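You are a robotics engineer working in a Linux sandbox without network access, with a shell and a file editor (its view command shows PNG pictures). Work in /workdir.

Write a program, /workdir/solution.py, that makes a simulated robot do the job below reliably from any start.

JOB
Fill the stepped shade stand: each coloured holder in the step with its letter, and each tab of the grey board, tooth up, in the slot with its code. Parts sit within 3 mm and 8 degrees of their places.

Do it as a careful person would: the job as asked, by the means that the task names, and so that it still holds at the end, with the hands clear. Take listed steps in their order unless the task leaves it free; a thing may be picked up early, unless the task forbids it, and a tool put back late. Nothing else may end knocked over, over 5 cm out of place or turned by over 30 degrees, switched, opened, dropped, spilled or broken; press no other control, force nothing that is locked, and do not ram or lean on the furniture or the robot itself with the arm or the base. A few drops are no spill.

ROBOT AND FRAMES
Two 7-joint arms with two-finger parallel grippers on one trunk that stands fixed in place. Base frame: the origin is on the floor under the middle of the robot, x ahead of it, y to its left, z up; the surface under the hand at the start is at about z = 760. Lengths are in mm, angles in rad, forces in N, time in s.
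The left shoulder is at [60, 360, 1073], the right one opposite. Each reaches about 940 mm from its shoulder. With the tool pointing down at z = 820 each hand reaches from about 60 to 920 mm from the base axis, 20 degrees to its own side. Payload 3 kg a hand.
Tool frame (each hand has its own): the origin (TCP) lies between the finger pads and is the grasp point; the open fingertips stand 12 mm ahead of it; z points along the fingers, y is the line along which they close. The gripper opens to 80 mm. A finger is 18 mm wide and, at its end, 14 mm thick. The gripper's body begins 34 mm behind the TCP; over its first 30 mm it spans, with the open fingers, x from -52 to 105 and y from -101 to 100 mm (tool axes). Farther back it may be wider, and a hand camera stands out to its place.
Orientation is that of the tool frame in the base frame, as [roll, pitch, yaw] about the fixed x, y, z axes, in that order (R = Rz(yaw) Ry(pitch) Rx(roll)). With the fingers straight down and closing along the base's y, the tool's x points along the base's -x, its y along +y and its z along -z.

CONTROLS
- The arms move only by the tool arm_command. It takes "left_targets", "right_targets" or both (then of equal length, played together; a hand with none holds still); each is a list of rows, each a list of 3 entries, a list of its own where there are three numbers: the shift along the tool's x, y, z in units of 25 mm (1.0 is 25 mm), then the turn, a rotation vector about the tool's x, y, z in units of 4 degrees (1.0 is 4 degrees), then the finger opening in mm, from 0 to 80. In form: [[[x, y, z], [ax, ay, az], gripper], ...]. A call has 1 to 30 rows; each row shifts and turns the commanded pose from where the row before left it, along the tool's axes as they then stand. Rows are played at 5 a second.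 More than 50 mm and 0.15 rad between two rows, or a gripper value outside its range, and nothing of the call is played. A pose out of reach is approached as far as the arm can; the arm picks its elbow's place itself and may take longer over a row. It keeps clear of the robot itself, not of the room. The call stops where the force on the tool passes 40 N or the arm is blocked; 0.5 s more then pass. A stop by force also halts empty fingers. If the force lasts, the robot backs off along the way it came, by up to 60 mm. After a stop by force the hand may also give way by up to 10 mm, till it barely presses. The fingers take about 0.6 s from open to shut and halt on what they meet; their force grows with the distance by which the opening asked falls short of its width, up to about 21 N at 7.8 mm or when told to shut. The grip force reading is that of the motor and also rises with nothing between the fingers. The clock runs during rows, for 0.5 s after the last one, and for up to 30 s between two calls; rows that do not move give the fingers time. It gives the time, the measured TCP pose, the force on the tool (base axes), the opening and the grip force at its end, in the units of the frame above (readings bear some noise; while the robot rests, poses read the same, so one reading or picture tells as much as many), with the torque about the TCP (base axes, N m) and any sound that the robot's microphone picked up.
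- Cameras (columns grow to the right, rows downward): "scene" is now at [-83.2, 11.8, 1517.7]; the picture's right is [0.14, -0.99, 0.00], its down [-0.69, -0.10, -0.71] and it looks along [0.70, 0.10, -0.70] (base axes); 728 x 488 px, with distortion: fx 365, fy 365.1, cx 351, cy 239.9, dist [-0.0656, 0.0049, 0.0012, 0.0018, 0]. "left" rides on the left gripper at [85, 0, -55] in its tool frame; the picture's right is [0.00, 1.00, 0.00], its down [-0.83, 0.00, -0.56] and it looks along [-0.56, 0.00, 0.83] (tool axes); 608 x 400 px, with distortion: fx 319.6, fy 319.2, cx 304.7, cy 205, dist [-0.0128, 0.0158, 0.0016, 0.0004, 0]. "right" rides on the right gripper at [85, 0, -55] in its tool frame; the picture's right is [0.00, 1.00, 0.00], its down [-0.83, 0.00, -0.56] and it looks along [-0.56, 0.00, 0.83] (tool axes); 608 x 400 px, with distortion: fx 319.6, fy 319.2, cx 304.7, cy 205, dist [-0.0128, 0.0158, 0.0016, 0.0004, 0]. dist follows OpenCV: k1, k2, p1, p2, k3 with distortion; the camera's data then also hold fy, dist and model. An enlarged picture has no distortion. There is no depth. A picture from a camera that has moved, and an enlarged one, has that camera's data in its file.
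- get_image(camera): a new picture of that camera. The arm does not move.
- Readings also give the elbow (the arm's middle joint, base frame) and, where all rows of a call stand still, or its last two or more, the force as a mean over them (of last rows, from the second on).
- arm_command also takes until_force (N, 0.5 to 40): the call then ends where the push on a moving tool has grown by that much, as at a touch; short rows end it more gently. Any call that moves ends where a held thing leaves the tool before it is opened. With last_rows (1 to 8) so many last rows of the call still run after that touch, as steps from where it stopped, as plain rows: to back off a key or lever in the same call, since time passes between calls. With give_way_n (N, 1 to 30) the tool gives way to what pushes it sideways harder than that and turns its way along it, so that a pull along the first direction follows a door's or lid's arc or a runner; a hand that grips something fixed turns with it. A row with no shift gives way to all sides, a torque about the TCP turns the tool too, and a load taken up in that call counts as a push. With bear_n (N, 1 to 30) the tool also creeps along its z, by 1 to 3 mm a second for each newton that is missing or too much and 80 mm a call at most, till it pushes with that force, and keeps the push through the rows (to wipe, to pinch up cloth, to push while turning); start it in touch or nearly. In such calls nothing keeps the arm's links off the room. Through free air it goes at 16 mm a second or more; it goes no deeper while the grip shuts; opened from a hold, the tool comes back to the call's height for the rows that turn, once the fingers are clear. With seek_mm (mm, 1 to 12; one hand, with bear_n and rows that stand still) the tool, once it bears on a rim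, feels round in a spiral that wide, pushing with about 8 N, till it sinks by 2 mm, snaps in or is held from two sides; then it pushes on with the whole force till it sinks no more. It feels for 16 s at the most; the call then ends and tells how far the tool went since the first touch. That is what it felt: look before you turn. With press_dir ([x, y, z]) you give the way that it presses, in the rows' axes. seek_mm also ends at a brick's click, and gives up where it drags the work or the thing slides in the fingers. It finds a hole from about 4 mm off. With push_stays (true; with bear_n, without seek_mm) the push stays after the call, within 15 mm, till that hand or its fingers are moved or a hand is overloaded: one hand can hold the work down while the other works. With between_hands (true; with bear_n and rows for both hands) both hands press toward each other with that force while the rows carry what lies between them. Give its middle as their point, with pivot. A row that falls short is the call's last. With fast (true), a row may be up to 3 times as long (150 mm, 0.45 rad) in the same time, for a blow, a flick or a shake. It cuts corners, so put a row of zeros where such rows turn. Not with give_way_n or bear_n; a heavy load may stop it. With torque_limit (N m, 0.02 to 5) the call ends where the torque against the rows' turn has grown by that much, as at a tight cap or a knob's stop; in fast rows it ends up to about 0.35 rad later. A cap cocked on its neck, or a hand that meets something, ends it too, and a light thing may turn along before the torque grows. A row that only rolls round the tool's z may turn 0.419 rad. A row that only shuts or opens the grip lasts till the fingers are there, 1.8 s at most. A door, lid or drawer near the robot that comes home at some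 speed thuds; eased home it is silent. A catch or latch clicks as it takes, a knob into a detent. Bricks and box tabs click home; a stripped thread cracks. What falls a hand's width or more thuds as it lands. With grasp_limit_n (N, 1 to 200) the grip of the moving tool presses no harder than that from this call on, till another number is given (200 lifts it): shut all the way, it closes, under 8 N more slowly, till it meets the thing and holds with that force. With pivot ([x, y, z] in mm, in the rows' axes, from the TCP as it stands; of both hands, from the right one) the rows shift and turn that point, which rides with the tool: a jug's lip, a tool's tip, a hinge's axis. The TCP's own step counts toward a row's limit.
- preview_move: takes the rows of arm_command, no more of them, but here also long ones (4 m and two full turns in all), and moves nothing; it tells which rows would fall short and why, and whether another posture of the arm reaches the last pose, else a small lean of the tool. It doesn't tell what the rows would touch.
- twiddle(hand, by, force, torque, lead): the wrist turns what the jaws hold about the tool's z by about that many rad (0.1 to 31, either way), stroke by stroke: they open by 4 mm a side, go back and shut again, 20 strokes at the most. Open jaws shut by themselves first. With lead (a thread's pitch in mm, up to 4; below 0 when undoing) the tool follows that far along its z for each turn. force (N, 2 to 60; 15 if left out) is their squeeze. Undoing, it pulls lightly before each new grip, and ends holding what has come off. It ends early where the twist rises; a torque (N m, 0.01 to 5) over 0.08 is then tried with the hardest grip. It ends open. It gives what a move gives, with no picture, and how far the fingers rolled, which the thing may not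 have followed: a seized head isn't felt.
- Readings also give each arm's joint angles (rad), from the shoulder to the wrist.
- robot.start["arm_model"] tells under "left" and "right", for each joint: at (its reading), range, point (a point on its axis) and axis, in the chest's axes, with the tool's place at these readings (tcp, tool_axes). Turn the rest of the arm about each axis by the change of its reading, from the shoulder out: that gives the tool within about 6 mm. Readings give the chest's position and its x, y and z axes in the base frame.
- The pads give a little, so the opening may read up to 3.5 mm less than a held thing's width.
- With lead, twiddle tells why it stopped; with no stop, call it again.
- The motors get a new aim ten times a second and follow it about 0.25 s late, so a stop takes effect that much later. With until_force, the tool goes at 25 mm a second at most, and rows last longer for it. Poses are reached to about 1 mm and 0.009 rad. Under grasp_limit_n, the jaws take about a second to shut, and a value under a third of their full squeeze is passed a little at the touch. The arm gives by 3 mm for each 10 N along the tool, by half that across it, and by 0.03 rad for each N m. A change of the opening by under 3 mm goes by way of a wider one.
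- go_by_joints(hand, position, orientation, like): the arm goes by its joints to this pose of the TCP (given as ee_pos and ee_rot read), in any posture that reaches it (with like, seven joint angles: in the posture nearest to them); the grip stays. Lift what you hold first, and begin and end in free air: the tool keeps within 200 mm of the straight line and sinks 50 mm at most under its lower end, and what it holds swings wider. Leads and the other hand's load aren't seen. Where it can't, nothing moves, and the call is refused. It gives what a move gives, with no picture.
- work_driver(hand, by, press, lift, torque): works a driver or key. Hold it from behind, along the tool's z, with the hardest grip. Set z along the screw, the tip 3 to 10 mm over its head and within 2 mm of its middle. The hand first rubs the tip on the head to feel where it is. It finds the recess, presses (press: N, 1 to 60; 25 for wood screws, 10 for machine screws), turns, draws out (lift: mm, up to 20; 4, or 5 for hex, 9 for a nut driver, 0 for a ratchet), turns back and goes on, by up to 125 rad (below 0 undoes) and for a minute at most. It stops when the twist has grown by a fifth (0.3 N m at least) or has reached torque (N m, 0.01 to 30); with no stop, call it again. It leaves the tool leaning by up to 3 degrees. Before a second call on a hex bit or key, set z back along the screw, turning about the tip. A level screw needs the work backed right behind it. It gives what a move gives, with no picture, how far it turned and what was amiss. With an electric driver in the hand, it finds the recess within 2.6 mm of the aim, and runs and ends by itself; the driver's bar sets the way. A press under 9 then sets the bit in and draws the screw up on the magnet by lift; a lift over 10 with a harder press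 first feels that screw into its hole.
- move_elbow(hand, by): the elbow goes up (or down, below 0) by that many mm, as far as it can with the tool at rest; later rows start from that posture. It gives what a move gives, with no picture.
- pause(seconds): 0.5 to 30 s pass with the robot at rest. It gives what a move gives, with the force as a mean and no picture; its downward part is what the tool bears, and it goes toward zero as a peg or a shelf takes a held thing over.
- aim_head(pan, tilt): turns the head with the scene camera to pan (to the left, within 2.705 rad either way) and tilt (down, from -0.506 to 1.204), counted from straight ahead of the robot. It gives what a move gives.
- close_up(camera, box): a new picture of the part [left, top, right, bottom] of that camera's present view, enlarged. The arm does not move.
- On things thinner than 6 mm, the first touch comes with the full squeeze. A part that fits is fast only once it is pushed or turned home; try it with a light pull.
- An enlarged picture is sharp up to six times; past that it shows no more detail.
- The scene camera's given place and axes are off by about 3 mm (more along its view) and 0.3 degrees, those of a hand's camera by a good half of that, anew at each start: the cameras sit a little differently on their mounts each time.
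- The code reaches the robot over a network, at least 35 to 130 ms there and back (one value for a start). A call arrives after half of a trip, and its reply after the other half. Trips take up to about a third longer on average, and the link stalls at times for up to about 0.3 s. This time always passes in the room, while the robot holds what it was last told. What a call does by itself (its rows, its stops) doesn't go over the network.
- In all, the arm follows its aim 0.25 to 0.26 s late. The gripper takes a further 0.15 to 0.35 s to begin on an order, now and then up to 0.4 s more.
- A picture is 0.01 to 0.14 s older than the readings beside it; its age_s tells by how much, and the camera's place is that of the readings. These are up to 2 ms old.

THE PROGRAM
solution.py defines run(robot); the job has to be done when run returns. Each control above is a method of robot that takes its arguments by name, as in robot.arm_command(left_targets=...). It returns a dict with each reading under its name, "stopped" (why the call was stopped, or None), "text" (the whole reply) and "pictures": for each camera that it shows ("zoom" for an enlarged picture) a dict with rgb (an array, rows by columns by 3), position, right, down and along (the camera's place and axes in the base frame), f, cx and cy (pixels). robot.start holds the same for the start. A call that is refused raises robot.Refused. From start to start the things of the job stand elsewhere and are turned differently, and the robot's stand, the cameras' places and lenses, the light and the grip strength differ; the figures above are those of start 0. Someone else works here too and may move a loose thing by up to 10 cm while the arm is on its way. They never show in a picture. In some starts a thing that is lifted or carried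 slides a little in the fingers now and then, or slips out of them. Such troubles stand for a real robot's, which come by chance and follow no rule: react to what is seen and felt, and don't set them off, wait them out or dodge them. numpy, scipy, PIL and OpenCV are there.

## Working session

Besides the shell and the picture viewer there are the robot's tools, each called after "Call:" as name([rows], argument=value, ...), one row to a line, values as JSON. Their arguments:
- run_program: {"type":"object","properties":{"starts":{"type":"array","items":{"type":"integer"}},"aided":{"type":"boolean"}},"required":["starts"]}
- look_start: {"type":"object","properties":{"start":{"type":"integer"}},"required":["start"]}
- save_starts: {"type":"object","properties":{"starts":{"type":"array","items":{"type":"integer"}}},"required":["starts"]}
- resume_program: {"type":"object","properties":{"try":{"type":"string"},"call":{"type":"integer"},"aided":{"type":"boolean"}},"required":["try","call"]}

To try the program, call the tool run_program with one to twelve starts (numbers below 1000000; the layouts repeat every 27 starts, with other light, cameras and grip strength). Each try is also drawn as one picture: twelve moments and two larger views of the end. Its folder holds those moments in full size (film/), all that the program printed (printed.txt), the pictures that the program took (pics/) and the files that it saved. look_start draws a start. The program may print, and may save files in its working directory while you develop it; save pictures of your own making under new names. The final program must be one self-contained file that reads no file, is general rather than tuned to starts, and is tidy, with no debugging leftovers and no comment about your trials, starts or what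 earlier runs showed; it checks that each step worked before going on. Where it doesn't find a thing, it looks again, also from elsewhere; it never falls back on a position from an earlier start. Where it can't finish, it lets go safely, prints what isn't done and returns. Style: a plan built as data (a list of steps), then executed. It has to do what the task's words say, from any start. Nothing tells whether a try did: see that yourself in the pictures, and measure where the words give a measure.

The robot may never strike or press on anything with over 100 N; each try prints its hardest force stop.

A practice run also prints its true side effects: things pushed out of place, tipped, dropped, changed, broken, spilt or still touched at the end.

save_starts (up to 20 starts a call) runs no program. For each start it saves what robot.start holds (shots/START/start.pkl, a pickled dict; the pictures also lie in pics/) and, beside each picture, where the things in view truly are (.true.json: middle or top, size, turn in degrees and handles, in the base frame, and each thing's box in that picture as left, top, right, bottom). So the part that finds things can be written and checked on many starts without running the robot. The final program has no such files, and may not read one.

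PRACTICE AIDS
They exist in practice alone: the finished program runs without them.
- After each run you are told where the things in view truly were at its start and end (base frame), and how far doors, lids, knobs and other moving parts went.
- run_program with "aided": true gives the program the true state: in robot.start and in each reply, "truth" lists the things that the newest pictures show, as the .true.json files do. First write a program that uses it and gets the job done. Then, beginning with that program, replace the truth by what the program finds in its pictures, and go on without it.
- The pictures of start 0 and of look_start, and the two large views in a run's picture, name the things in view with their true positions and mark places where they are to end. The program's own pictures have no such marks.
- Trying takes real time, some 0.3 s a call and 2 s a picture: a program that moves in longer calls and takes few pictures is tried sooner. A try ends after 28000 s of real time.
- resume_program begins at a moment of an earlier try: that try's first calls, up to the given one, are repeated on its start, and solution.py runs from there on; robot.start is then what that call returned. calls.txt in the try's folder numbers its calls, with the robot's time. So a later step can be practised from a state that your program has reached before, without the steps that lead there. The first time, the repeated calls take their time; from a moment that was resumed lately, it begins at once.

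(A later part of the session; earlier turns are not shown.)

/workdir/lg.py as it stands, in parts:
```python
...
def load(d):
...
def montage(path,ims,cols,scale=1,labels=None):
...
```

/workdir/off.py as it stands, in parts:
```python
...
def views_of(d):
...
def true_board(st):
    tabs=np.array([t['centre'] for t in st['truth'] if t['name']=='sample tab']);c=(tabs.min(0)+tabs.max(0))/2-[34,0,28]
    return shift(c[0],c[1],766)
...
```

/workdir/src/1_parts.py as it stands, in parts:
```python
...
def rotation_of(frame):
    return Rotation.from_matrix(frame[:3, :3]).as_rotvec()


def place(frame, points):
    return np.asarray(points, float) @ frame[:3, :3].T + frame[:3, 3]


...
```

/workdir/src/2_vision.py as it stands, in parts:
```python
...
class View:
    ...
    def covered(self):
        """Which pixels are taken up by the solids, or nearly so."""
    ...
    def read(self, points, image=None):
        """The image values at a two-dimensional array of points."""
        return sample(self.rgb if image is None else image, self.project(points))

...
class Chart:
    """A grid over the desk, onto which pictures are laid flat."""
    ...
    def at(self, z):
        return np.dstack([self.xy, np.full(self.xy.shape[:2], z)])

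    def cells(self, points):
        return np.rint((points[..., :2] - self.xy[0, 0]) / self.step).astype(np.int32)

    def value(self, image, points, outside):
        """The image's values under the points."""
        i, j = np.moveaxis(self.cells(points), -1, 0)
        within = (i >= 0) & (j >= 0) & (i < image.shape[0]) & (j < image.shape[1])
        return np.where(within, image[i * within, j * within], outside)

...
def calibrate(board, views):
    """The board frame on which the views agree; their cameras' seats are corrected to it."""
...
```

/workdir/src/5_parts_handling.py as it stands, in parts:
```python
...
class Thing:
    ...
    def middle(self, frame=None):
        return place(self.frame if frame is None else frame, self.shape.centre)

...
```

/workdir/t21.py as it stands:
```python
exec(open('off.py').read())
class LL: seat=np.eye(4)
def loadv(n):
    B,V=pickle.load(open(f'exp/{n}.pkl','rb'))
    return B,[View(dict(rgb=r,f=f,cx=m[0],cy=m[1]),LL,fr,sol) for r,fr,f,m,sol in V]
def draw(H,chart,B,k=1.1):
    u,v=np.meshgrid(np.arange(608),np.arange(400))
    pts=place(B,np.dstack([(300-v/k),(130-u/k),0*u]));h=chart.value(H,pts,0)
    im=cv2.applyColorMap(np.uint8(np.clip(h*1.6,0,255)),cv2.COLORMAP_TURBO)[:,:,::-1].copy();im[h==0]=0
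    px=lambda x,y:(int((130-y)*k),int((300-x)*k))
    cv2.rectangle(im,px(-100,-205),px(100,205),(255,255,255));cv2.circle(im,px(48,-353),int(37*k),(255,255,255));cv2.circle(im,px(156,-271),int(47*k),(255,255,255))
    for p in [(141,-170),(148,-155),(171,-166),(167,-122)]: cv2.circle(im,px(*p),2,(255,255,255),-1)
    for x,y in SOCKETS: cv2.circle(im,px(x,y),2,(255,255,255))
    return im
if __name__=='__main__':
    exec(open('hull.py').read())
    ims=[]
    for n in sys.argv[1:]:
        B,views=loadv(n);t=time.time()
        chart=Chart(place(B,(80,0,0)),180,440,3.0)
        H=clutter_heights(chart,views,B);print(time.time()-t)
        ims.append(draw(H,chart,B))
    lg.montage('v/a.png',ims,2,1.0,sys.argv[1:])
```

Call:
run_program(starts=[0,9,18,26], aided=true)

```text
start 0: the program ran to its end; ended at 111 s after 121 calls; force stops 0; side effects: none; picture: runs/014_start0/film.png
truly, at the start (base frame, mm): sample tab middle [648.0, 252.0, 794.0], turned -90.0 degrees; sample tab middle [700.0, 286.0, 794.0], turned -90.0 degrees; sample tab middle [648.0, 2.0, 794.0], turned -90.0 degrees; sample tab middle [700.0, -32.0, 794.0], turned -90.0 degrees; tab holder middle [636.0, -125.0, 772.0], turned -14.0 degrees; sample tab middle [648.0, -66.0, 794.0], turned -90.0 degrees; sample tab middle [700.0, 218.0, 794.0], turned -90.0 degrees; sample tab middle [700.0, -66.0, 794.0], turned -90.0 degrees; sample tab middle [648.0, 286.0, 794.0], turned -90.0 degrees; tab holder middle [560.0, 320.0, 777.0], turned 135.0 degrees; sample tab middle [700.0, 2.0, 794.0], turned -90.0 degrees; sample tab middle [648.0, -32.0, 794.0], turned -90.0 degrees; sample tab middle [648.0, 218.0, 794.0], turned -90.0 degrees; sample tab middle [700.0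, 252.0, 794.0], turned -90.0 degrees; tab holder middle [565.0, 110.0, 778.0], turned -90.0 degrees; pink flask lid middle [688.0, -243.0, 975.0], turned -90.0 degrees
truly, at the end (base frame, mm): sample tab middle [648.0, 252.0, 794.0], turned -90.0 degrees; sample tab middle [700.0, 286.0, 794.0], turned -90.0 degrees; sample tab middle [648.0, 2.0, 794.0], turned -90.0 degrees; sample tab middle [700.0, -32.0, 794.0], turned -90.0 degrees; tab holder middle [636.0, -125.0, 772.0], turned -14.0 degrees; sample tab middle [648.0, -66.0, 794.0], turned -90.0 degrees; sample tab middle [700.0, 218.0, 794.0], turned -90.0 degrees; sample tab middle [700.0, -66.0, 794.0], turned -90.0 degrees; sample tab middle [648.0, 286.0, 794.0], turned -90.0 degrees; tab holder middle [560.0, 320.0, 777.0], turned 135.0 degrees; sample tab middle [700.0, 2.0, 794.0], turned -90.0 degrees; sample tab middle [648.0, -32.0, 794.0], turned -90.0 degrees; sample tab middle [648.0, 218.0, 794.0], turned -90.0 degrees; sample tab middle [700.0, 252.0, 794.0], turned -90.0 degrees; tab holder middle [565.0, 110.0, 778.0], turned -90.0 degrees; orange lid middle [797.0, -163.0, 889.0], turned -90.0 degrees
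truly, parts that move: lamp head turns from 0 (shut) to 35 (open) degrees: -0 at the start, -0 to -0 on the way, -0 at the end; lamp button slides from 0 (shut) to 3 (open) mm: -0 at the start, -0 to -0 on the way, -0 at the end
calibrate the hand cameras: no hand can get to look there
calibrate the hand cameras: no hand can get to look there
calibrate the hand cameras: no hand can get to look there
Not in place: holder A, holder B, holder C, tab A1, tab A2, tab A3, tab A4, tab B1, tab B2, tab B3, tab B4, tab C1, tab C2, tab C3, tab C4

start 9: the program ran to its end; ended at 119 s after 119 calls; force stops 0; side effects: none; picture: runs/014_start9/film.png
truly, at the start (base frame, mm): sample tab middle [648.0, 102.0, 794.0], turned -90.0 degrees; sample tab middle [700.0, 136.0, 794.0], turned -90.0 degrees; sample tab middle [648.0, -148.0, 794.0], turned -90.0 degrees; sample tab middle [700.0, -182.0, 794.0], turned -90.0 degrees; tab holder middle [603.0, -298.0, 772.0], turned 45.0 degrees; sample tab middle [648.0, -216.0, 794.0], turned -90.0 degrees; sample tab middle [700.0, 68.0, 794.0], turned -90.0 degrees; sample tab middle [700.0, -216.0, 794.0], turned -90.0 degrees; sample tab middle [648.0, 136.0, 794.0], turned -90.0 degrees; tab holder middle [594.0, 161.0, 778.0], turned -115.0 degrees; sample tab middle [700.0, -148.0, 794.0], turned -90.0 degrees; sample tab middle [648.0, -182.0, 794.0], turned -90.0 degrees; sample tab middle [648.0, 68.0, 794.0], turned -90.0 degrees; sample tab middle [700.0, 102.0, 794.0], turned -90.0 degrees; tab holder middle [756.0, -192.0, 773.0], turned -82.0 degrees; lamp head middle [723.0, 390.0, 1257.0], turned to -0.0 degrees (shut 0.0, open 35.0)
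truly, at the end (base frame, mm): sample tab middle [648.0, 102.0, 794.0], turned -90.0 degrees; sample tab middle [700.0, 136.0, 794.0], turned -90.0 degrees; sample tab middle [648.0, -148.0, 794.0], turned -90.0 degrees; sample tab middle [700.0, -182.0, 794.0], turned -90.0 degrees; tab holder middle [603.0, -298.0, 772.0], turned 45.0 degrees; sample tab middle [648.0, -216.0, 794.0], turned -90.0 degrees; sample tab middle [700.0, 68.0, 794.0], turned -90.0 degrees; sample tab middle [700.0, -216.0, 794.0], turned -90.0 degrees; sample tab middle [648.0, 136.0, 794.0], turned -90.0 degrees; tab holder middle [594.0, 161.0, 778.0], turned -115.0 degrees; sample tab middle [700.0, -148.0, 794.0], turned -90.0 degrees; sample tab middle [648.0, -182.0, 794.0], turned -90.0 degrees; sample tab middle [648.0, 68.0, 794.0], turned -90.0 degrees; sample tab middle [700.0, 102.0, 794.0], turned -90.0 degrees; tab holder middle [756.0, -192.0, 773.0], turned -82.0 degrees; orange lid middle [797.0, -313.0, 889.0], turned -90.0 degrees
truly, parts that move: lamp head turns from 0 (shut) to 35 (open) degrees: -0 at the start, -0 to -0 on the way, -0 at the end
calibrate the hand cameras: no hand can get to look there
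calibrate the hand cameras: no hand can get to look there
calibrate the hand cameras: no hand can get to look there
Not in place: holder A, holder B, holder C, tab A1, tab A2, tab A3, tab A4, tab B1, tab B2, tab B3, tab B4, tab C1, tab C2, tab C3, tab C4

start 18: the program ran to its end; ended at 121 s after 119 calls; force stops 0; side effects: none; picture: runs/014_start18/film.png
truly, at the start (base frame, mm): sample tab middle [698.0, 202.0, 794.0], turned -90.0 degrees; sample tab middle [750.0, 236.0, 794.0], turned -90.0 degrees; sample tab middle [698.0, -48.0, 794.0], turned -90.0 degrees; sample tab middle [750.0, -82.0, 794.0], turned -90.0 degrees; tab holder middle [607.0, 70.0, 778.0], turned -45.0 degrees; sample tab middle [698.0, -116.0, 794.0], turned -90.0 degrees; sample tab middle [750.0, 168.0, 794.0], turned -90.0 degrees; sample tab middle [750.0, -116.0, 794.0], turned -90.0 degrees; sample tab middle [698.0, 236.0, 794.0], turned -90.0 degrees; tab holder middle [594.0, 254.0, 778.0], turned -116.0 degrees; sample tab middle [750.0, -48.0, 794.0], turned -90.0 degrees; sample tab middle [698.0, -82.0, 794.0], turned -90.0 degrees; sample tab middle [698.0, 168.0, 794.0], turned -90.0 degrees; sample tab middle [750.0, 202.0, 794.0], turned -90.0 degrees; tab holder middle [847.0, -322.0, 772.0], turned -56.0 degrees; pink flask lid middle [738.0, -293.0, 975.0], turned -90.0 degrees
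truly, at the end (base frame, mm): sample tab middle [698.0, 202.0, 794.0], turned -90.0 degrees; sample tab middle [750.0, 236.0, 794.0], turned -90.0 degrees; sample tab middle [698.0, -48.0, 794.0], turned -90.0 degrees; sample tab middle [750.0, -82.0, 794.0], turned -90.0 degrees; tab holder middle [607.0, 70.0, 778.0], turned -45.0 degrees; sample tab middle [698.0, -116.0, 794.0], turned -90.0 degrees; sample tab middle [750.0, 168.0, 794.0], turned -90.0 degrees; sample tab middle [750.0, -116.0, 794.0], turned -90.0 degrees; sample tab middle [698.0, 236.0, 794.0], turned -90.0 degrees; tab holder middle [594.0, 254.0, 778.0], turned -116.0 degrees; sample tab middle [750.0, -48.0, 794.0], turned -90.0 degrees; sample tab middle [698.0, -82.0, 794.0], turned -90.0 degrees; sample tab middle [698.0, 168.0, 794.0], turned -90.0 degrees; sample tab middle [750.0, 202.0, 794.0], turned -90.0 degrees; tab holder middle [847.0, -322.0, 772.0], turned -56.0 degrees; orange lid middle [847.0, -213.0, 889.0], turned -90.0 degrees
truly, parts that move: lamp head turns from 0 (shut) to 35 (open) degrees: -0 at the start, -0 to -0 on the way, -0 at the end; lamp button slides from 0 (shut) to 3 (open) mm: -0 at the start, -0 to -0 on the way, -0 at the end
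calibrate the hand cameras: no hand can get to look there
calibrate the hand cameras: no hand can get to look there
calibrate the hand cameras: no hand can get to look there
Not in place: holder A, holder B, holder C, tab A1, tab A2, tab A3, tab A4, tab B1, tab B2, tab B3, tab B4, tab C1, tab C2, tab C3, tab C4

start 26: the program ran to its end; ended at 122 s after 120 calls; force stops 0; side effects: none; picture: runs/014_start26/film.png
truly, at the start (base frame, mm): sample tab middle [698.0, 152.0, 794.0], turned -90.0 degrees; sample tab middle [750.0, 186.0, 794.0], turned -90.0 degrees; sample tab middle [698.0, -98.0, 794.0], turned -90.0 degrees; sample tab middle [750.0, -132.0, 794.0], turned -90.0 degrees; tab holder middle [722.0, -253.0, 772.0], turned 163.0 degrees; sample tab middle [698.0, -166.0, 794.0], turned -90.0 degrees; sample tab middle [750.0, 118.0, 794.0], turned -90.0 degrees; sample tab middle [750.0, -166.0, 794.0], turned -90.0 degrees; sample tab middle [698.0, 186.0, 794.0], turned -90.0 degrees; tab holder middle [769.0, 308.0, 772.0], turned 94.0 degrees; sample tab middle [750.0, -98.0, 794.0], turned -90.0 degrees; sample tab middle [698.0, -132.0, 794.0], turned -90.0 degrees; sample tab middle [698.0, 118.0, 794.0], turned -90.0 degrees; sample tab middle [750.0, 152.0, 794.0], turned -90.0 degrees; tab holder middle [615.0, 10.0, 778.0], turned -90.0 degrees; pink flask lid middle [738.0, -343.0, 975.0], turned -90.0 degrees
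truly, at the end (base frame, mm): sample tab middle [698.0, 152.0, 794.0], turned -90.0 degrees; sample tab middle [750.0, 186.0, 794.0], turned -90.0 degrees; sample tab middle [698.0, -98.0, 794.0], turned -90.0 degrees; sample tab middle [750.0, -132.0, 794.0], turned -90.0 degrees; tab holder middle [722.0, -253.0, 772.0], turned 163.0 degrees; sample tab middle [698.0, -166.0, 794.0], turned -90.0 degrees; sample tab middle [750.0, 118.0, 794.0], turned -90.0 degrees; sample tab middle [750.0, -166.0, 794.0], turned -90.0 degrees; sample tab middle [698.0, 186.0, 794.0], turned -90.0 degrees; tab holder middle [769.0, 308.0, 772.0], turned 94.0 degrees; sample tab middle [750.0, -98.0, 794.0], turned -90.0 degrees; sample tab middle [698.0, -132.0, 794.0], turned -90.0 degrees; sample tab middle [698.0, 118.0, 794.0], turned -90.0 degrees; sample tab middle [750.0, 152.0, 794.0], turned -90.0 degrees; tab holder middle [615.0, 10.0, 778.0], turned -90.0 degrees; orange lid middle [847.0, -263.0, 889.0], turned -90.0 degrees
truly, parts that move: lamp head turns from 0 (shut) to 35 (open) degrees: -0 at the start, -0 to -0 on the way, -0 at the end
calibrate the hand cameras: no hand can get to look there
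calibrate the hand cameras: no hand can get to look there
calibrate the hand cameras: no hand can get to look there
Not in place: holder A, holder B, holder C, tab A1, tab A2, tab A3, tab A4, tab B1, tab B2, tab B3, tab B4, tab C1, tab C2, tab C3, tab C4
```

```bash
cd /workdir && export OMP_NUM_THREADS=1 && cat > t26.py <<'E'
exec(open('off.py').read())
for s in (0,9,18,26):
    st,lens,V=views_of(f'runs/014_start{s}');T=true_board(st)
    A=[v for i,v in sorted(V['all'].items()) if v.tool is not None]
    try: B=calibrate(T,[A[k*5] for k in (1,2,3,4,6,7,8,9)]+[A[k*5+1] for k in (1,2,3,4,6,7,8,9)])
    except Trouble as e: print(e);B=T
    print(s,len(A),(B-T)[:3,3],[np.r_[l.seat[:3,3],np.degrees(rotation_of(l.seat))] for l in (lens['left'],lens['right'])])
    print([round(float(v.rgb.mean()),1) for v in A[35:45]])
    pickle.dump((B,[(v.rgb.astype(np.uint8),v.frame,v.focal,v.middle,v.solids) for v in A]),open(f'exp/014_start{s}.pkl','wb'))
E
python3 t26.py; nproc
```

```text
the views of the stand do not agree
0 50 [0. 0. 0.] [array([-0.19,  1.57,  3.63,  0.07, -0.2 , -0.04]), array([ 0.05,  7.69, -1.8 ,  0.84,  0.08, -0.47])]
[78.0, 73.4, 74.2, 86.8, 82.5, 84.2, 77.1, 71.2, 74.4, 77.9]
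9 50 [-0.   -0.21 -0.05] [array([-2.33,  0.98,  0.92,  0.06,  0.26,  0.15]), array([ 0.22,  0.63,  0.33, -0.05, -0.05, -0.13])]
[81.9, 88.9, 86.6, 85.5, 85.1, 87.8, 86.5, 84.9, 94.8, 85.7]
the views of the stand do not agree
18 50 [0. 0. 0.] [array([ 0.53, -1.56,  2.13,  0.05, -0.01,  0.12]), array([-0.38,  0.27,  1.08, -0.01,  0.12, -0.18])]
[84.0, 76.8, 75.0, 67.7, 80.0, 72.0, 74.8, 72.6, 79.7, 80.6]
26 50 [ 0.4   0.12 -1.38] [array([-1.5 , -0.6 , -3.08,  0.01, -0.16, -0.03]), array([ 1.57, -0.36, -1.03, -0.11, -0.13, -0.16])]
[78.5, 85.6, 77.1, 80.0, 80.9, 75.5, 77.8, 75.7, 77.2, 80.8]
1
```

```bash
cd /workdir && export OMP_NUM_THREADS=1 && cat > t26.py <<'E'
exec(open('off.py').read())
for s in (0,9,18,26):
    st,lens,V=views_of(f'runs/014_start{s}');B=true_board(st)
    A=[v for i,v in sorted(V['all'].items()) if v.tool is not None]
    pickle.dump((B,[(v.rgb.astype(np.uint8),v.frame,v.focal,v.middle,v.solids) for v in A]),open(f'exp/014_start{s}.pkl','wb'))
print(A[0].rgb.shape,A[0].focal,A[0].middle)
E
python3 t26.py
cat > st.py <<'E'
def grain(view):
    tone=view.tone
    return tone-cv2.GaussianBlur(tone,(0,0),12)*0.0
def depth_map(view, others, win=5):
    h,w=view.rgb.shape[:2]
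    K=np.array([[view.focal,0,view.middle[0]],[0,view.focal,view.middle[1]],[0,0,1]])
    nearness=np.arange(1/1100,1/110,1/(30*view.focal)*0.75)
    ref=view.tone
    clear=~view.covered()
    costs=np.zeros((len(nearness),len(others),h,w),np.float32)
    for j,o in enumerate(others):
        M=inv(o.frame)@view.frame
        img=np.dstack([o.tone,np.float32(~o.covered())])
        for k,n in enumerate(nearness):
            H=K@(M[:3,:3]+np.outer(M[:3,3],(0,0,n)))@inv(K)
            wp=cv2.warpPerspective(img,H,(w,h),flags=cv2.INTER_LINEAR|cv2.WARP_INVERSE_MAP)
            d=wp[...,:3]-ref
            c=np.minimum(abs(d).sum(2)/3,20)
            c=np.where(wp[...,3]>0.99,c,np.nan)
            costs[k,j]=c
    return nearness,costs,clear
E
cat > t27.py <<'E'
exec(open('t21.py').read().split("if __name__")[0]);exec(open('st.py').read())
B,V=loadv('014_start0')
v=V[35];t=time.time()
# exposure check on the static fingers and overall
for o in V[35:40]:
    m=v.covered()&(cv2.erode(np.uint8(v.covered()),np.ones((45,45)))>0)
    print(np.median(o.rgb[m]/np.maximum(v.rgb[m],1),0), (inv(v.frame)@o.frame)[:3,3], np.degrees(rotation_of(inv(v.frame)@o.frame)))
lg.montage('v/a.png',[o.rgb for o in V[35:39]],2,1.0)
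E
python3 t27.py
```

```text
(397, 608, 3) 315.7 [304.9 203.9]
[1. 1. 1.] [-0.  0.  0.] [-0.  0.  0.]
[0.92 0.93 0.94] [30.68  1.41  0.53] [-0.02  0.07 -0.09]
[1.01 1.01 1.02] [-0.76 30.97  0.79] [-0.    0.09  0.06]
[1.15 1.16 1.17] [-31.96   0.37   1.66] [-0.  0.  0.]
[0.99 1.   1.  ] [ -1.06 -23.67  -8.65] [-0.06 -0.1  -0.06]
```

View /workdir/v/a.png

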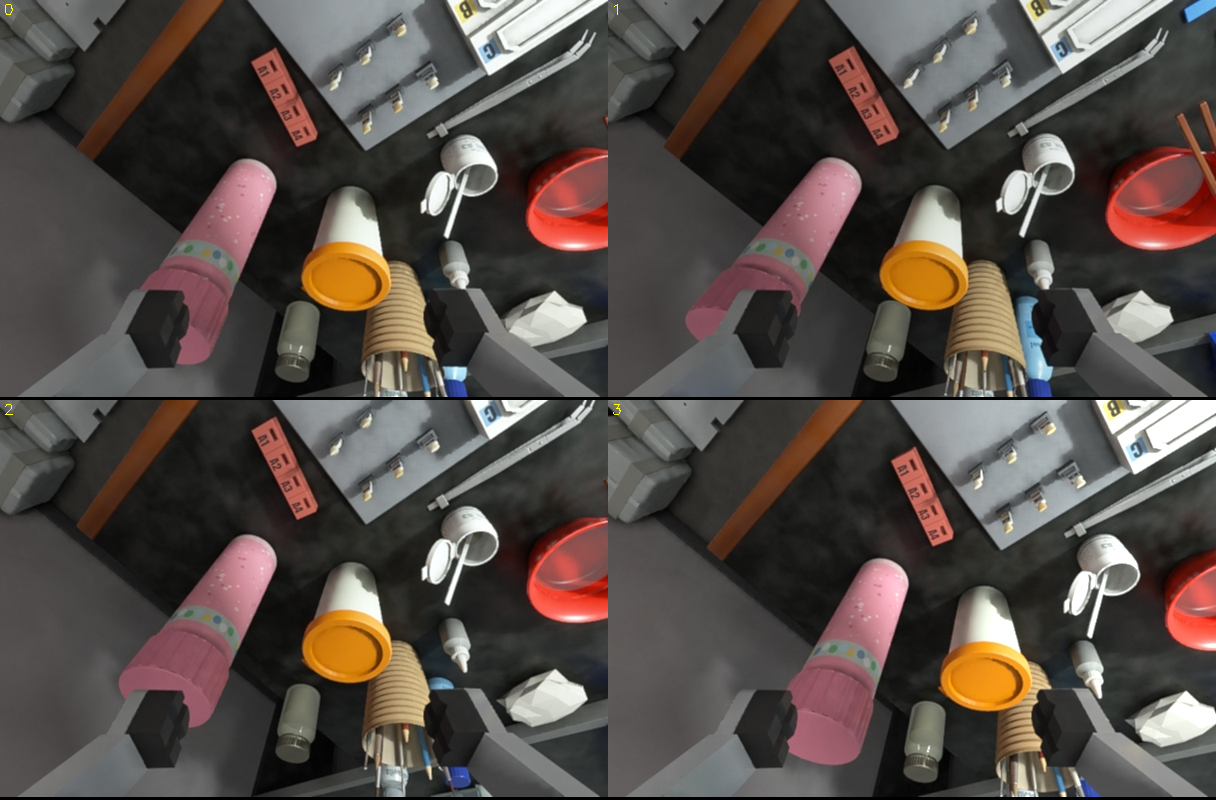

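```bash
cd /workdir && export OMP_NUM_THREADS=1 && cat > st.py <<'E'
def texture(view):
    tone = cv2.GaussianBlur(np.log(view.rgb + 15), (0, 0), 0.8)
    grey = tone.mean(2)
    return np.dstack([tone[..., 0] - tone[..., 1], tone[..., 2] - tone[..., 1],
                      cv2.Sobel(grey, -1, 1, 0) / 4, cv2.Sobel(grey, -1, 0, 1) / 4])

def surface_points(view, others, uniq=1.5, floor=0.012, full=False):
    size = view.rgb.shape[1::-1]
    lens = np.array([[view.focal, 0, view.middle[0]], [0, view.focal, view.middle[1]], [0, 0, 1]])
    nearness = np.arange(1 / 1200, 1 / 110, 0.025 / view.focal)
    own = texture(view)
    costs, counts = np.zeros((2, len(nearness), *size[::-1]), np.float32)
    for other in others:
        motion, image, clear = inv(other.frame) @ view.frame, texture(other), np.uint8(~other.covered())
        for k, near in enumerate(nearness):
            plane = lens @ (motion[:3, :3] + np.outer(motion[:3, 3], (0, 0, near))) @ inv(lens)
            there, seen = (cv2.warpPerspective(layer, plane, size, flags=cv2.INTER_LINEAR | cv2.WARP_INVERSE_MAP) for layer in (image, clear))
            costs[k] += seen * cv2.blur(np.minimum(cv2.transform(abs(there - own), np.ones((1, 4))), 0.35), (5, 5))
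            counts[k] += seen
    costs = np.where(counts >= 2, costs / np.maximum(counts, 1), 1)
    best = costs.argmin(0)
    least = costs.min(0)
    ks = np.arange(len(nearness))[:, None, None]
    rival = np.where(abs(ks - best) > 2, costs, 1).min(0)
    before, after = (np.take_along_axis(costs, np.clip(best + d, 0, len(nearness) - 1)[None], 0)[0] for d in (-1, 1))
    fine = best + 0.5 * (before - after) / np.maximum(before + after - 2 * least, 1e-6)
    depth = 1 / np.interp(fine, range(len(nearness)), nearness)
    sure = (rival > uniq * least + floor) & ~view.covered() & (np.maximum(before, after) < 1)
    v, u = np.mgrid[:size[1], :size[0]]
    pts = place(view.frame, np.dstack([(u - view.middle[0]) / view.focal, (v - view.middle[1]) / view.focal, np.ones(u.shape)]) * depth[..., None])
    return pts, sure, least, rival
def colour(h,sure):
    im=cv2.applyColorMap(np.uint8(np.clip(h*1.1+15,0,255)),cv2.COLORMAP_TURBO)[:,:,::-1].copy();im[~sure]=0;return im
E
cat > t27.py <<'E'
exec(open('t21.py').read().split("if __name__")[0]);exec(open('st.py').read())
B,V=loadv('014_start0');ims=[]
for k in (35,40,30):
    t=time.time()
    for oth in ([1,2,3,4],[1,2]):
        pts,sure,_,_=surface_points(V[k],[V[k+i] for i in oth]);ims.append(colour(pts[...,2]-760,sure))
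    print(time.time()-t)
lg.montage('v/a.png',ims,2,1.0)
E
python3 t27.py
```

```text
11.47285795211792
10.712956428527832
11.14815068244934
```

View /workdir/v/a.png

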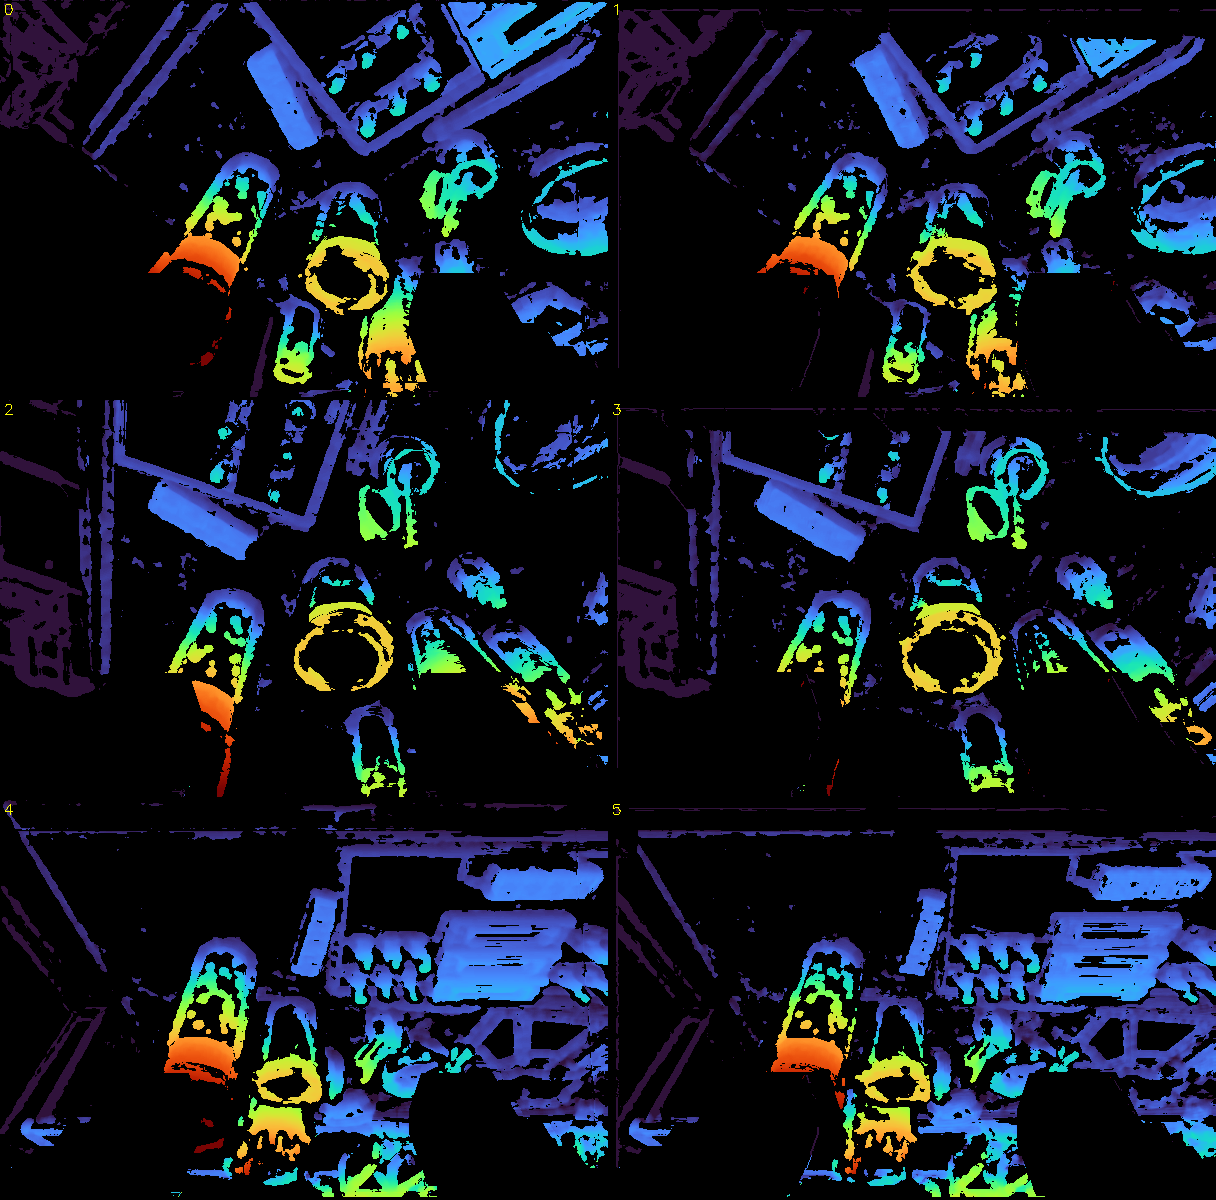

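```bash
cd /workdir && export OMP_NUM_THREADS=1 && cat > t28.py <<'E'
exec(open('t21.py').read().split("if __name__")[0]);exec(open('st.py').read())
for s in (0,9,18,26):
    B,V=loadv(f'014_start{s}');R=[]
    for k in range(0,50,5):
        pts,sure,l,r=surface_points(V[k],[V[k+1],V[k+2]]);R.append((pts.astype(np.float32),sure,l,r))
    pickle.dump(R,open(f'exp/st{s}.pkl','wb'))
E
time python3 t28.py
cat > t29.py <<'E'
exec(open('t21.py').read().split("if __name__")[0]);exec(open('st.py').read())
def draw(H,chart,B,k=0.62):
    u,v=np.meshgrid(np.arange(608),np.arange(400))
    pts=place(B,np.dstack([(440-v/k),(500-u/k),0*u]));h=chart.value(H,pts,0)
    im=colour(h,h>8)
    px=lambda x,y:(int((500-y)*k),int((440-x)*k))
    cv2.rectangle(im,px(-100,-205),px(100,205),(255,255,255));cv2.circle(im,px(48,-353),int(37*k),(255,255,255));cv2.circle(im,px(156,-271),int(47*k),(255,255,255))
    return im
if __name__=='__main__':
  ims=[]
  for s in (0,9,18,26):
    B,V=loadv(f'014_start{s}');R=pickle.load(open(f'exp/st{s}.pkl','rb'))
    chart=Chart(place(B,(60,0,0)),400,620,2.0);H=np.zeros(chart.xy.shape[:2],np.float32)
    for (pts,sure,l,r),v in zip(R,V[::5]):
        p=pts[sure];c=chart.cells(p);ok=(c>=0).all(1)&(c<H.shape).all(1);np.maximum.at(H,tuple(c[ok].T),p[ok,2]-760)
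    ims.append(draw(H,chart,B))
  lg.montage('v/a.png',ims,2,1.0)
E
python3 t29.py
```

```text
real	3m13.774s
user	3m15.188s
sys	0m36.257s
```

View /workdir/v/a.png

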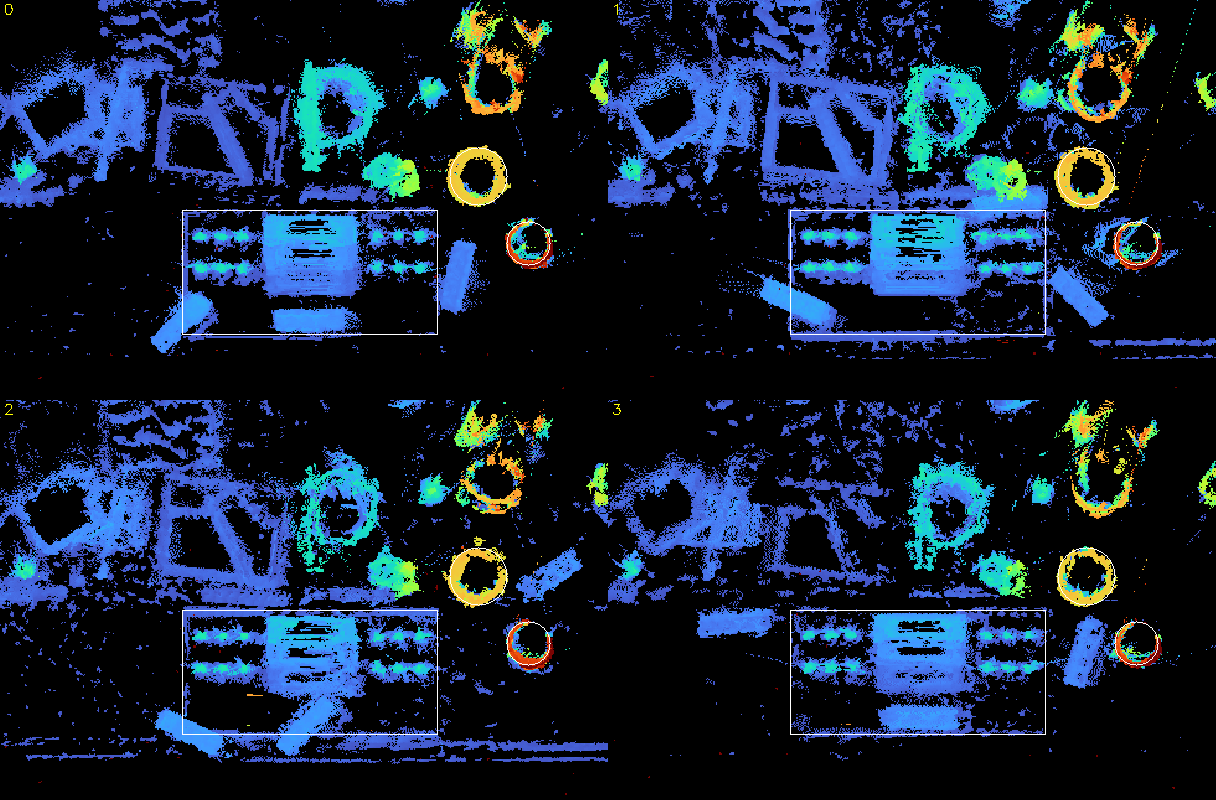

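```bash
cd /workdir && export OMP_NUM_THREADS=1 && cat > t30.py <<'E'
exec(open('t29.py').read().split("if __name__=='__main__':\n  ims")[0])
def clean(pts,sure,v,thin=0.5):
    depth=place(inv(v.frame),pts)[...,2]
    disp=np.int16(sure*16*30*v.focal/depth);cv2.filterSpeckles(disp,0,60,12)
    tx=texture(v);dx,dy=(cv2.Sobel(tx[...,:2],-1,*o)/4 for o in ((1,0),(0,1)))
    g=np.sqrt((tx[...,2:]**2).sum(2)+(dx**2+dy**2).sum(2))
    return pts[(disp>0)&(g>thin*cv2.dilate(g,np.ones((7,7))))]
def hmap(chart,P,least=3):
    cells=chart.cells(P);ok=(cells>=0).all(1)&(cells<chart.xy.shape[:2]).all(1)&(P[:,2]>760+30)&(P[:,2]<1040)
    vox=np.zeros((*chart.xy.shape[:2],71),np.float32);np.add.at(vox,(*cells[ok].T,((P[ok,2]-760)//4).astype(int)),1)
    solid=(vox>0)&(ndimage.uniform_filter(vox,3)*27>least-.5)
    return (solid*(np.arange(71)*4+4)).max(2).astype(np.float32)
ims=[]
for s in (0,9,18,26):
    B,V=loadv(f'014_start{s}');R=pickle.load(open(f'exp/st{s}.pkl','rb'))
    P=np.vstack([clean(p,su,v) for (p,su,l,r),v in zip(R,V[::5])]);L=place(inv(B),P)
    out=[]
    for name,c,z0,z1 in (('flask',(48,-353),190,260),('flasklow',(48,-353),40,190),('cup',(156,-271),110,145)):
        r=norm(L[:,:2]-c,axis=1);m=(r<60)&(P[:,2]>760+z0)&(P[:,2]<760+z1)
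        out.append((name,m.sum(),np.percentile(r[m],[50,90,99]).round(1),np.percentile(P[m,2]-760,[99,99.9]).round()))
    print(s,*out)
    chart=Chart(place(B,(60,0,0)),399,621,3.0);H=hmap(chart,P,8)
    import builtins
    u,v=np.meshgrid(np.arange(608),np.arange(400));k=1.3
    h=chart.value(H,place(B,np.dstack([(290-v/k),(-10-u/k),0*u])),0);im=colour(h,h>8)
    px=lambda x,y:(int((-10-y)*k),int((290-x)*k))
    cv2.rectangle(im,px(-100,-205),px(100,205),(255,255,255));cv2.circle(im,px(48,-353),int(37*k),(255,255,255));cv2.circle(im,px(156,-271),int(47*k),(255,255,255))
    for p in [(141,-170),(148,-155),(171,-166),(167,-122)]: cv2.circle(im,px(*p),2,(255,255,255),-1)
    ims.append(im)
lg.montage('v/a.png',ims,2,1.0)
E
python3 t30.py
```

```text
0 ('flask', np.int64(546), array([37.2, 39.1, 45.2]), array([235., 235.])) ('flasklow', np.int64(5811), array([33.3, 35.9, 38.4]), array([189., 190.])) ('cup', np.int64(3524), array([41.2, 46.8, 49.4]), array([138., 139.]))
9 ('flask', np.int64(658), array([37.6, 39.6, 40.9]), array([236., 236.])) ('flasklow', np.int64(5447), array([35.1, 37.1, 39.3]), array([189., 190.])) ('cup', np.int64(3077), array([40.3, 47.6, 49.5]), array([142., 143.]))
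18 ('flask', np.int64(382), array([38.3, 40.1, 42.2]), array([238., 238.])) ('flasklow', np.int64(5307), array([33.6, 36.7, 40. ]), array([182., 189.])) ('cup', np.int64(2036), array([39. , 46.2, 52.9]), array([141., 143.]))
26 ('flask', np.int64(389), array([35.7, 38.5, 41.1]), array([234., 234.])) ('flasklow', np.int64(3979), array([33.2, 35.5, 37.6]), array([189., 190.])) ('cup', np.int64(1393), array([40.6, 45.3, 47.4]), array([137., 138.]))
```

View /workdir/v/a.png

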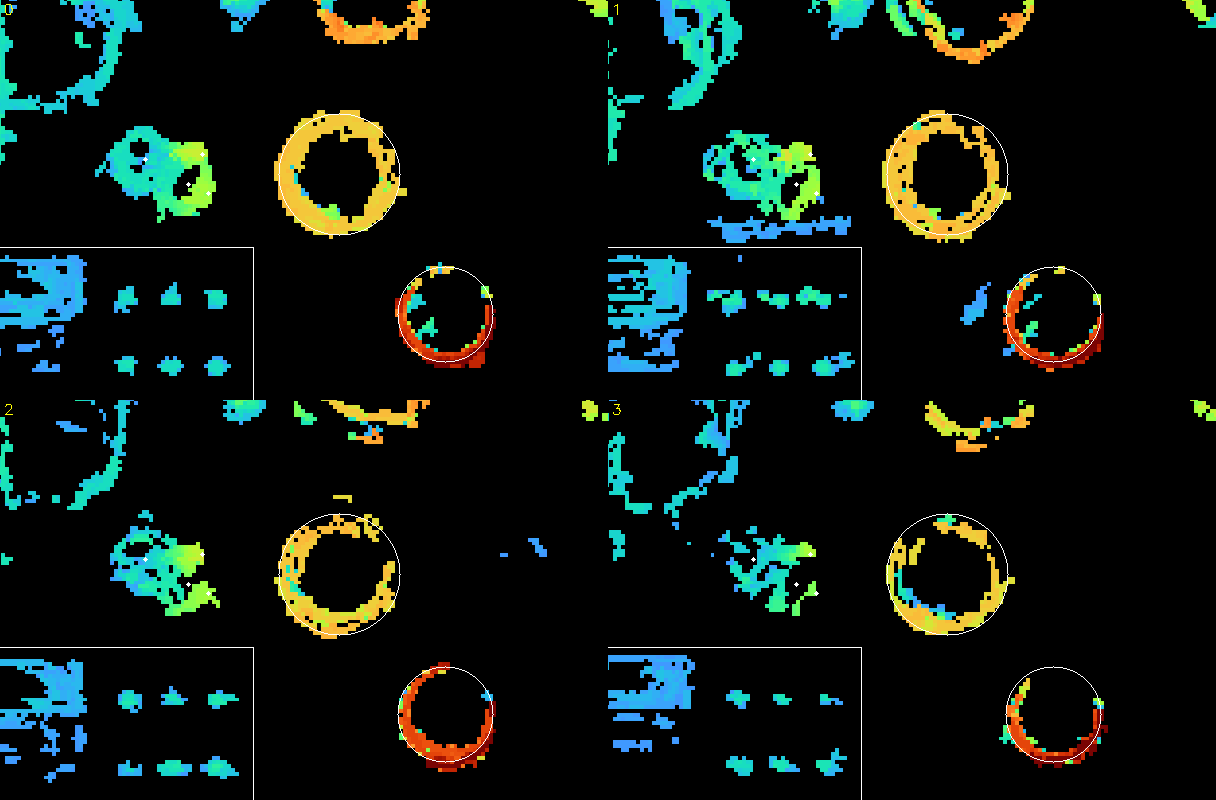

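```bash
cd /workdir && export OMP_NUM_THREADS=1 && cat > t31.py <<'E'
exec(open('t30.py').read().split("ims=[]")[0])
def filled(H):
    out=H.copy()
    for level in np.arange(44,260,8):
        blobs,n=ndimage.label(ndimage.binary_dilation(H>=level,iterations=3),np.ones((3,3)))
        for k in range(1,n+1):
            m=(blobs==k)&(H>=level);lay=np.zeros_like(H)
            cv2.fillConvexPoly(lay,cv2.convexHull(cv2.findNonZero(np.uint8(m))),float(min(H[m].max(),1.25*level)))
            out=np.maximum(out,lay)
    return out
ims=[]
U,F,TH,N=map(float,sys.argv[1:5])
for s in (0,9,18,26):
    B,V=loadv(f'014_start{s}');R=pickle.load(open(f'exp/st{s}.pkl','rb'))
    P=np.vstack([clean(p,(r>U*l+F)&(r<1)&~v.covered(),v,TH) for (p,su,l,r),v in zip(R,V[::5])]);L=place(inv(B),P)
    chart=Chart(place(B,(60,0,0)),399,621,3.0);H=hmap(chart,P,N)
    x,y,_=np.moveaxis(place(inv(B),chart.at(760)),-1,0)
    H[(H<44)|(x<-100)|((x<100)&(abs(y)<205))]=0
    H=filled(H)
    ims.append(draw(H,chart,B))
lg.montage('v/a.png',ims,2,1.0)
E
python3 t31.py 1.3 0.008 0.4 8
```

```text
(no output)
```

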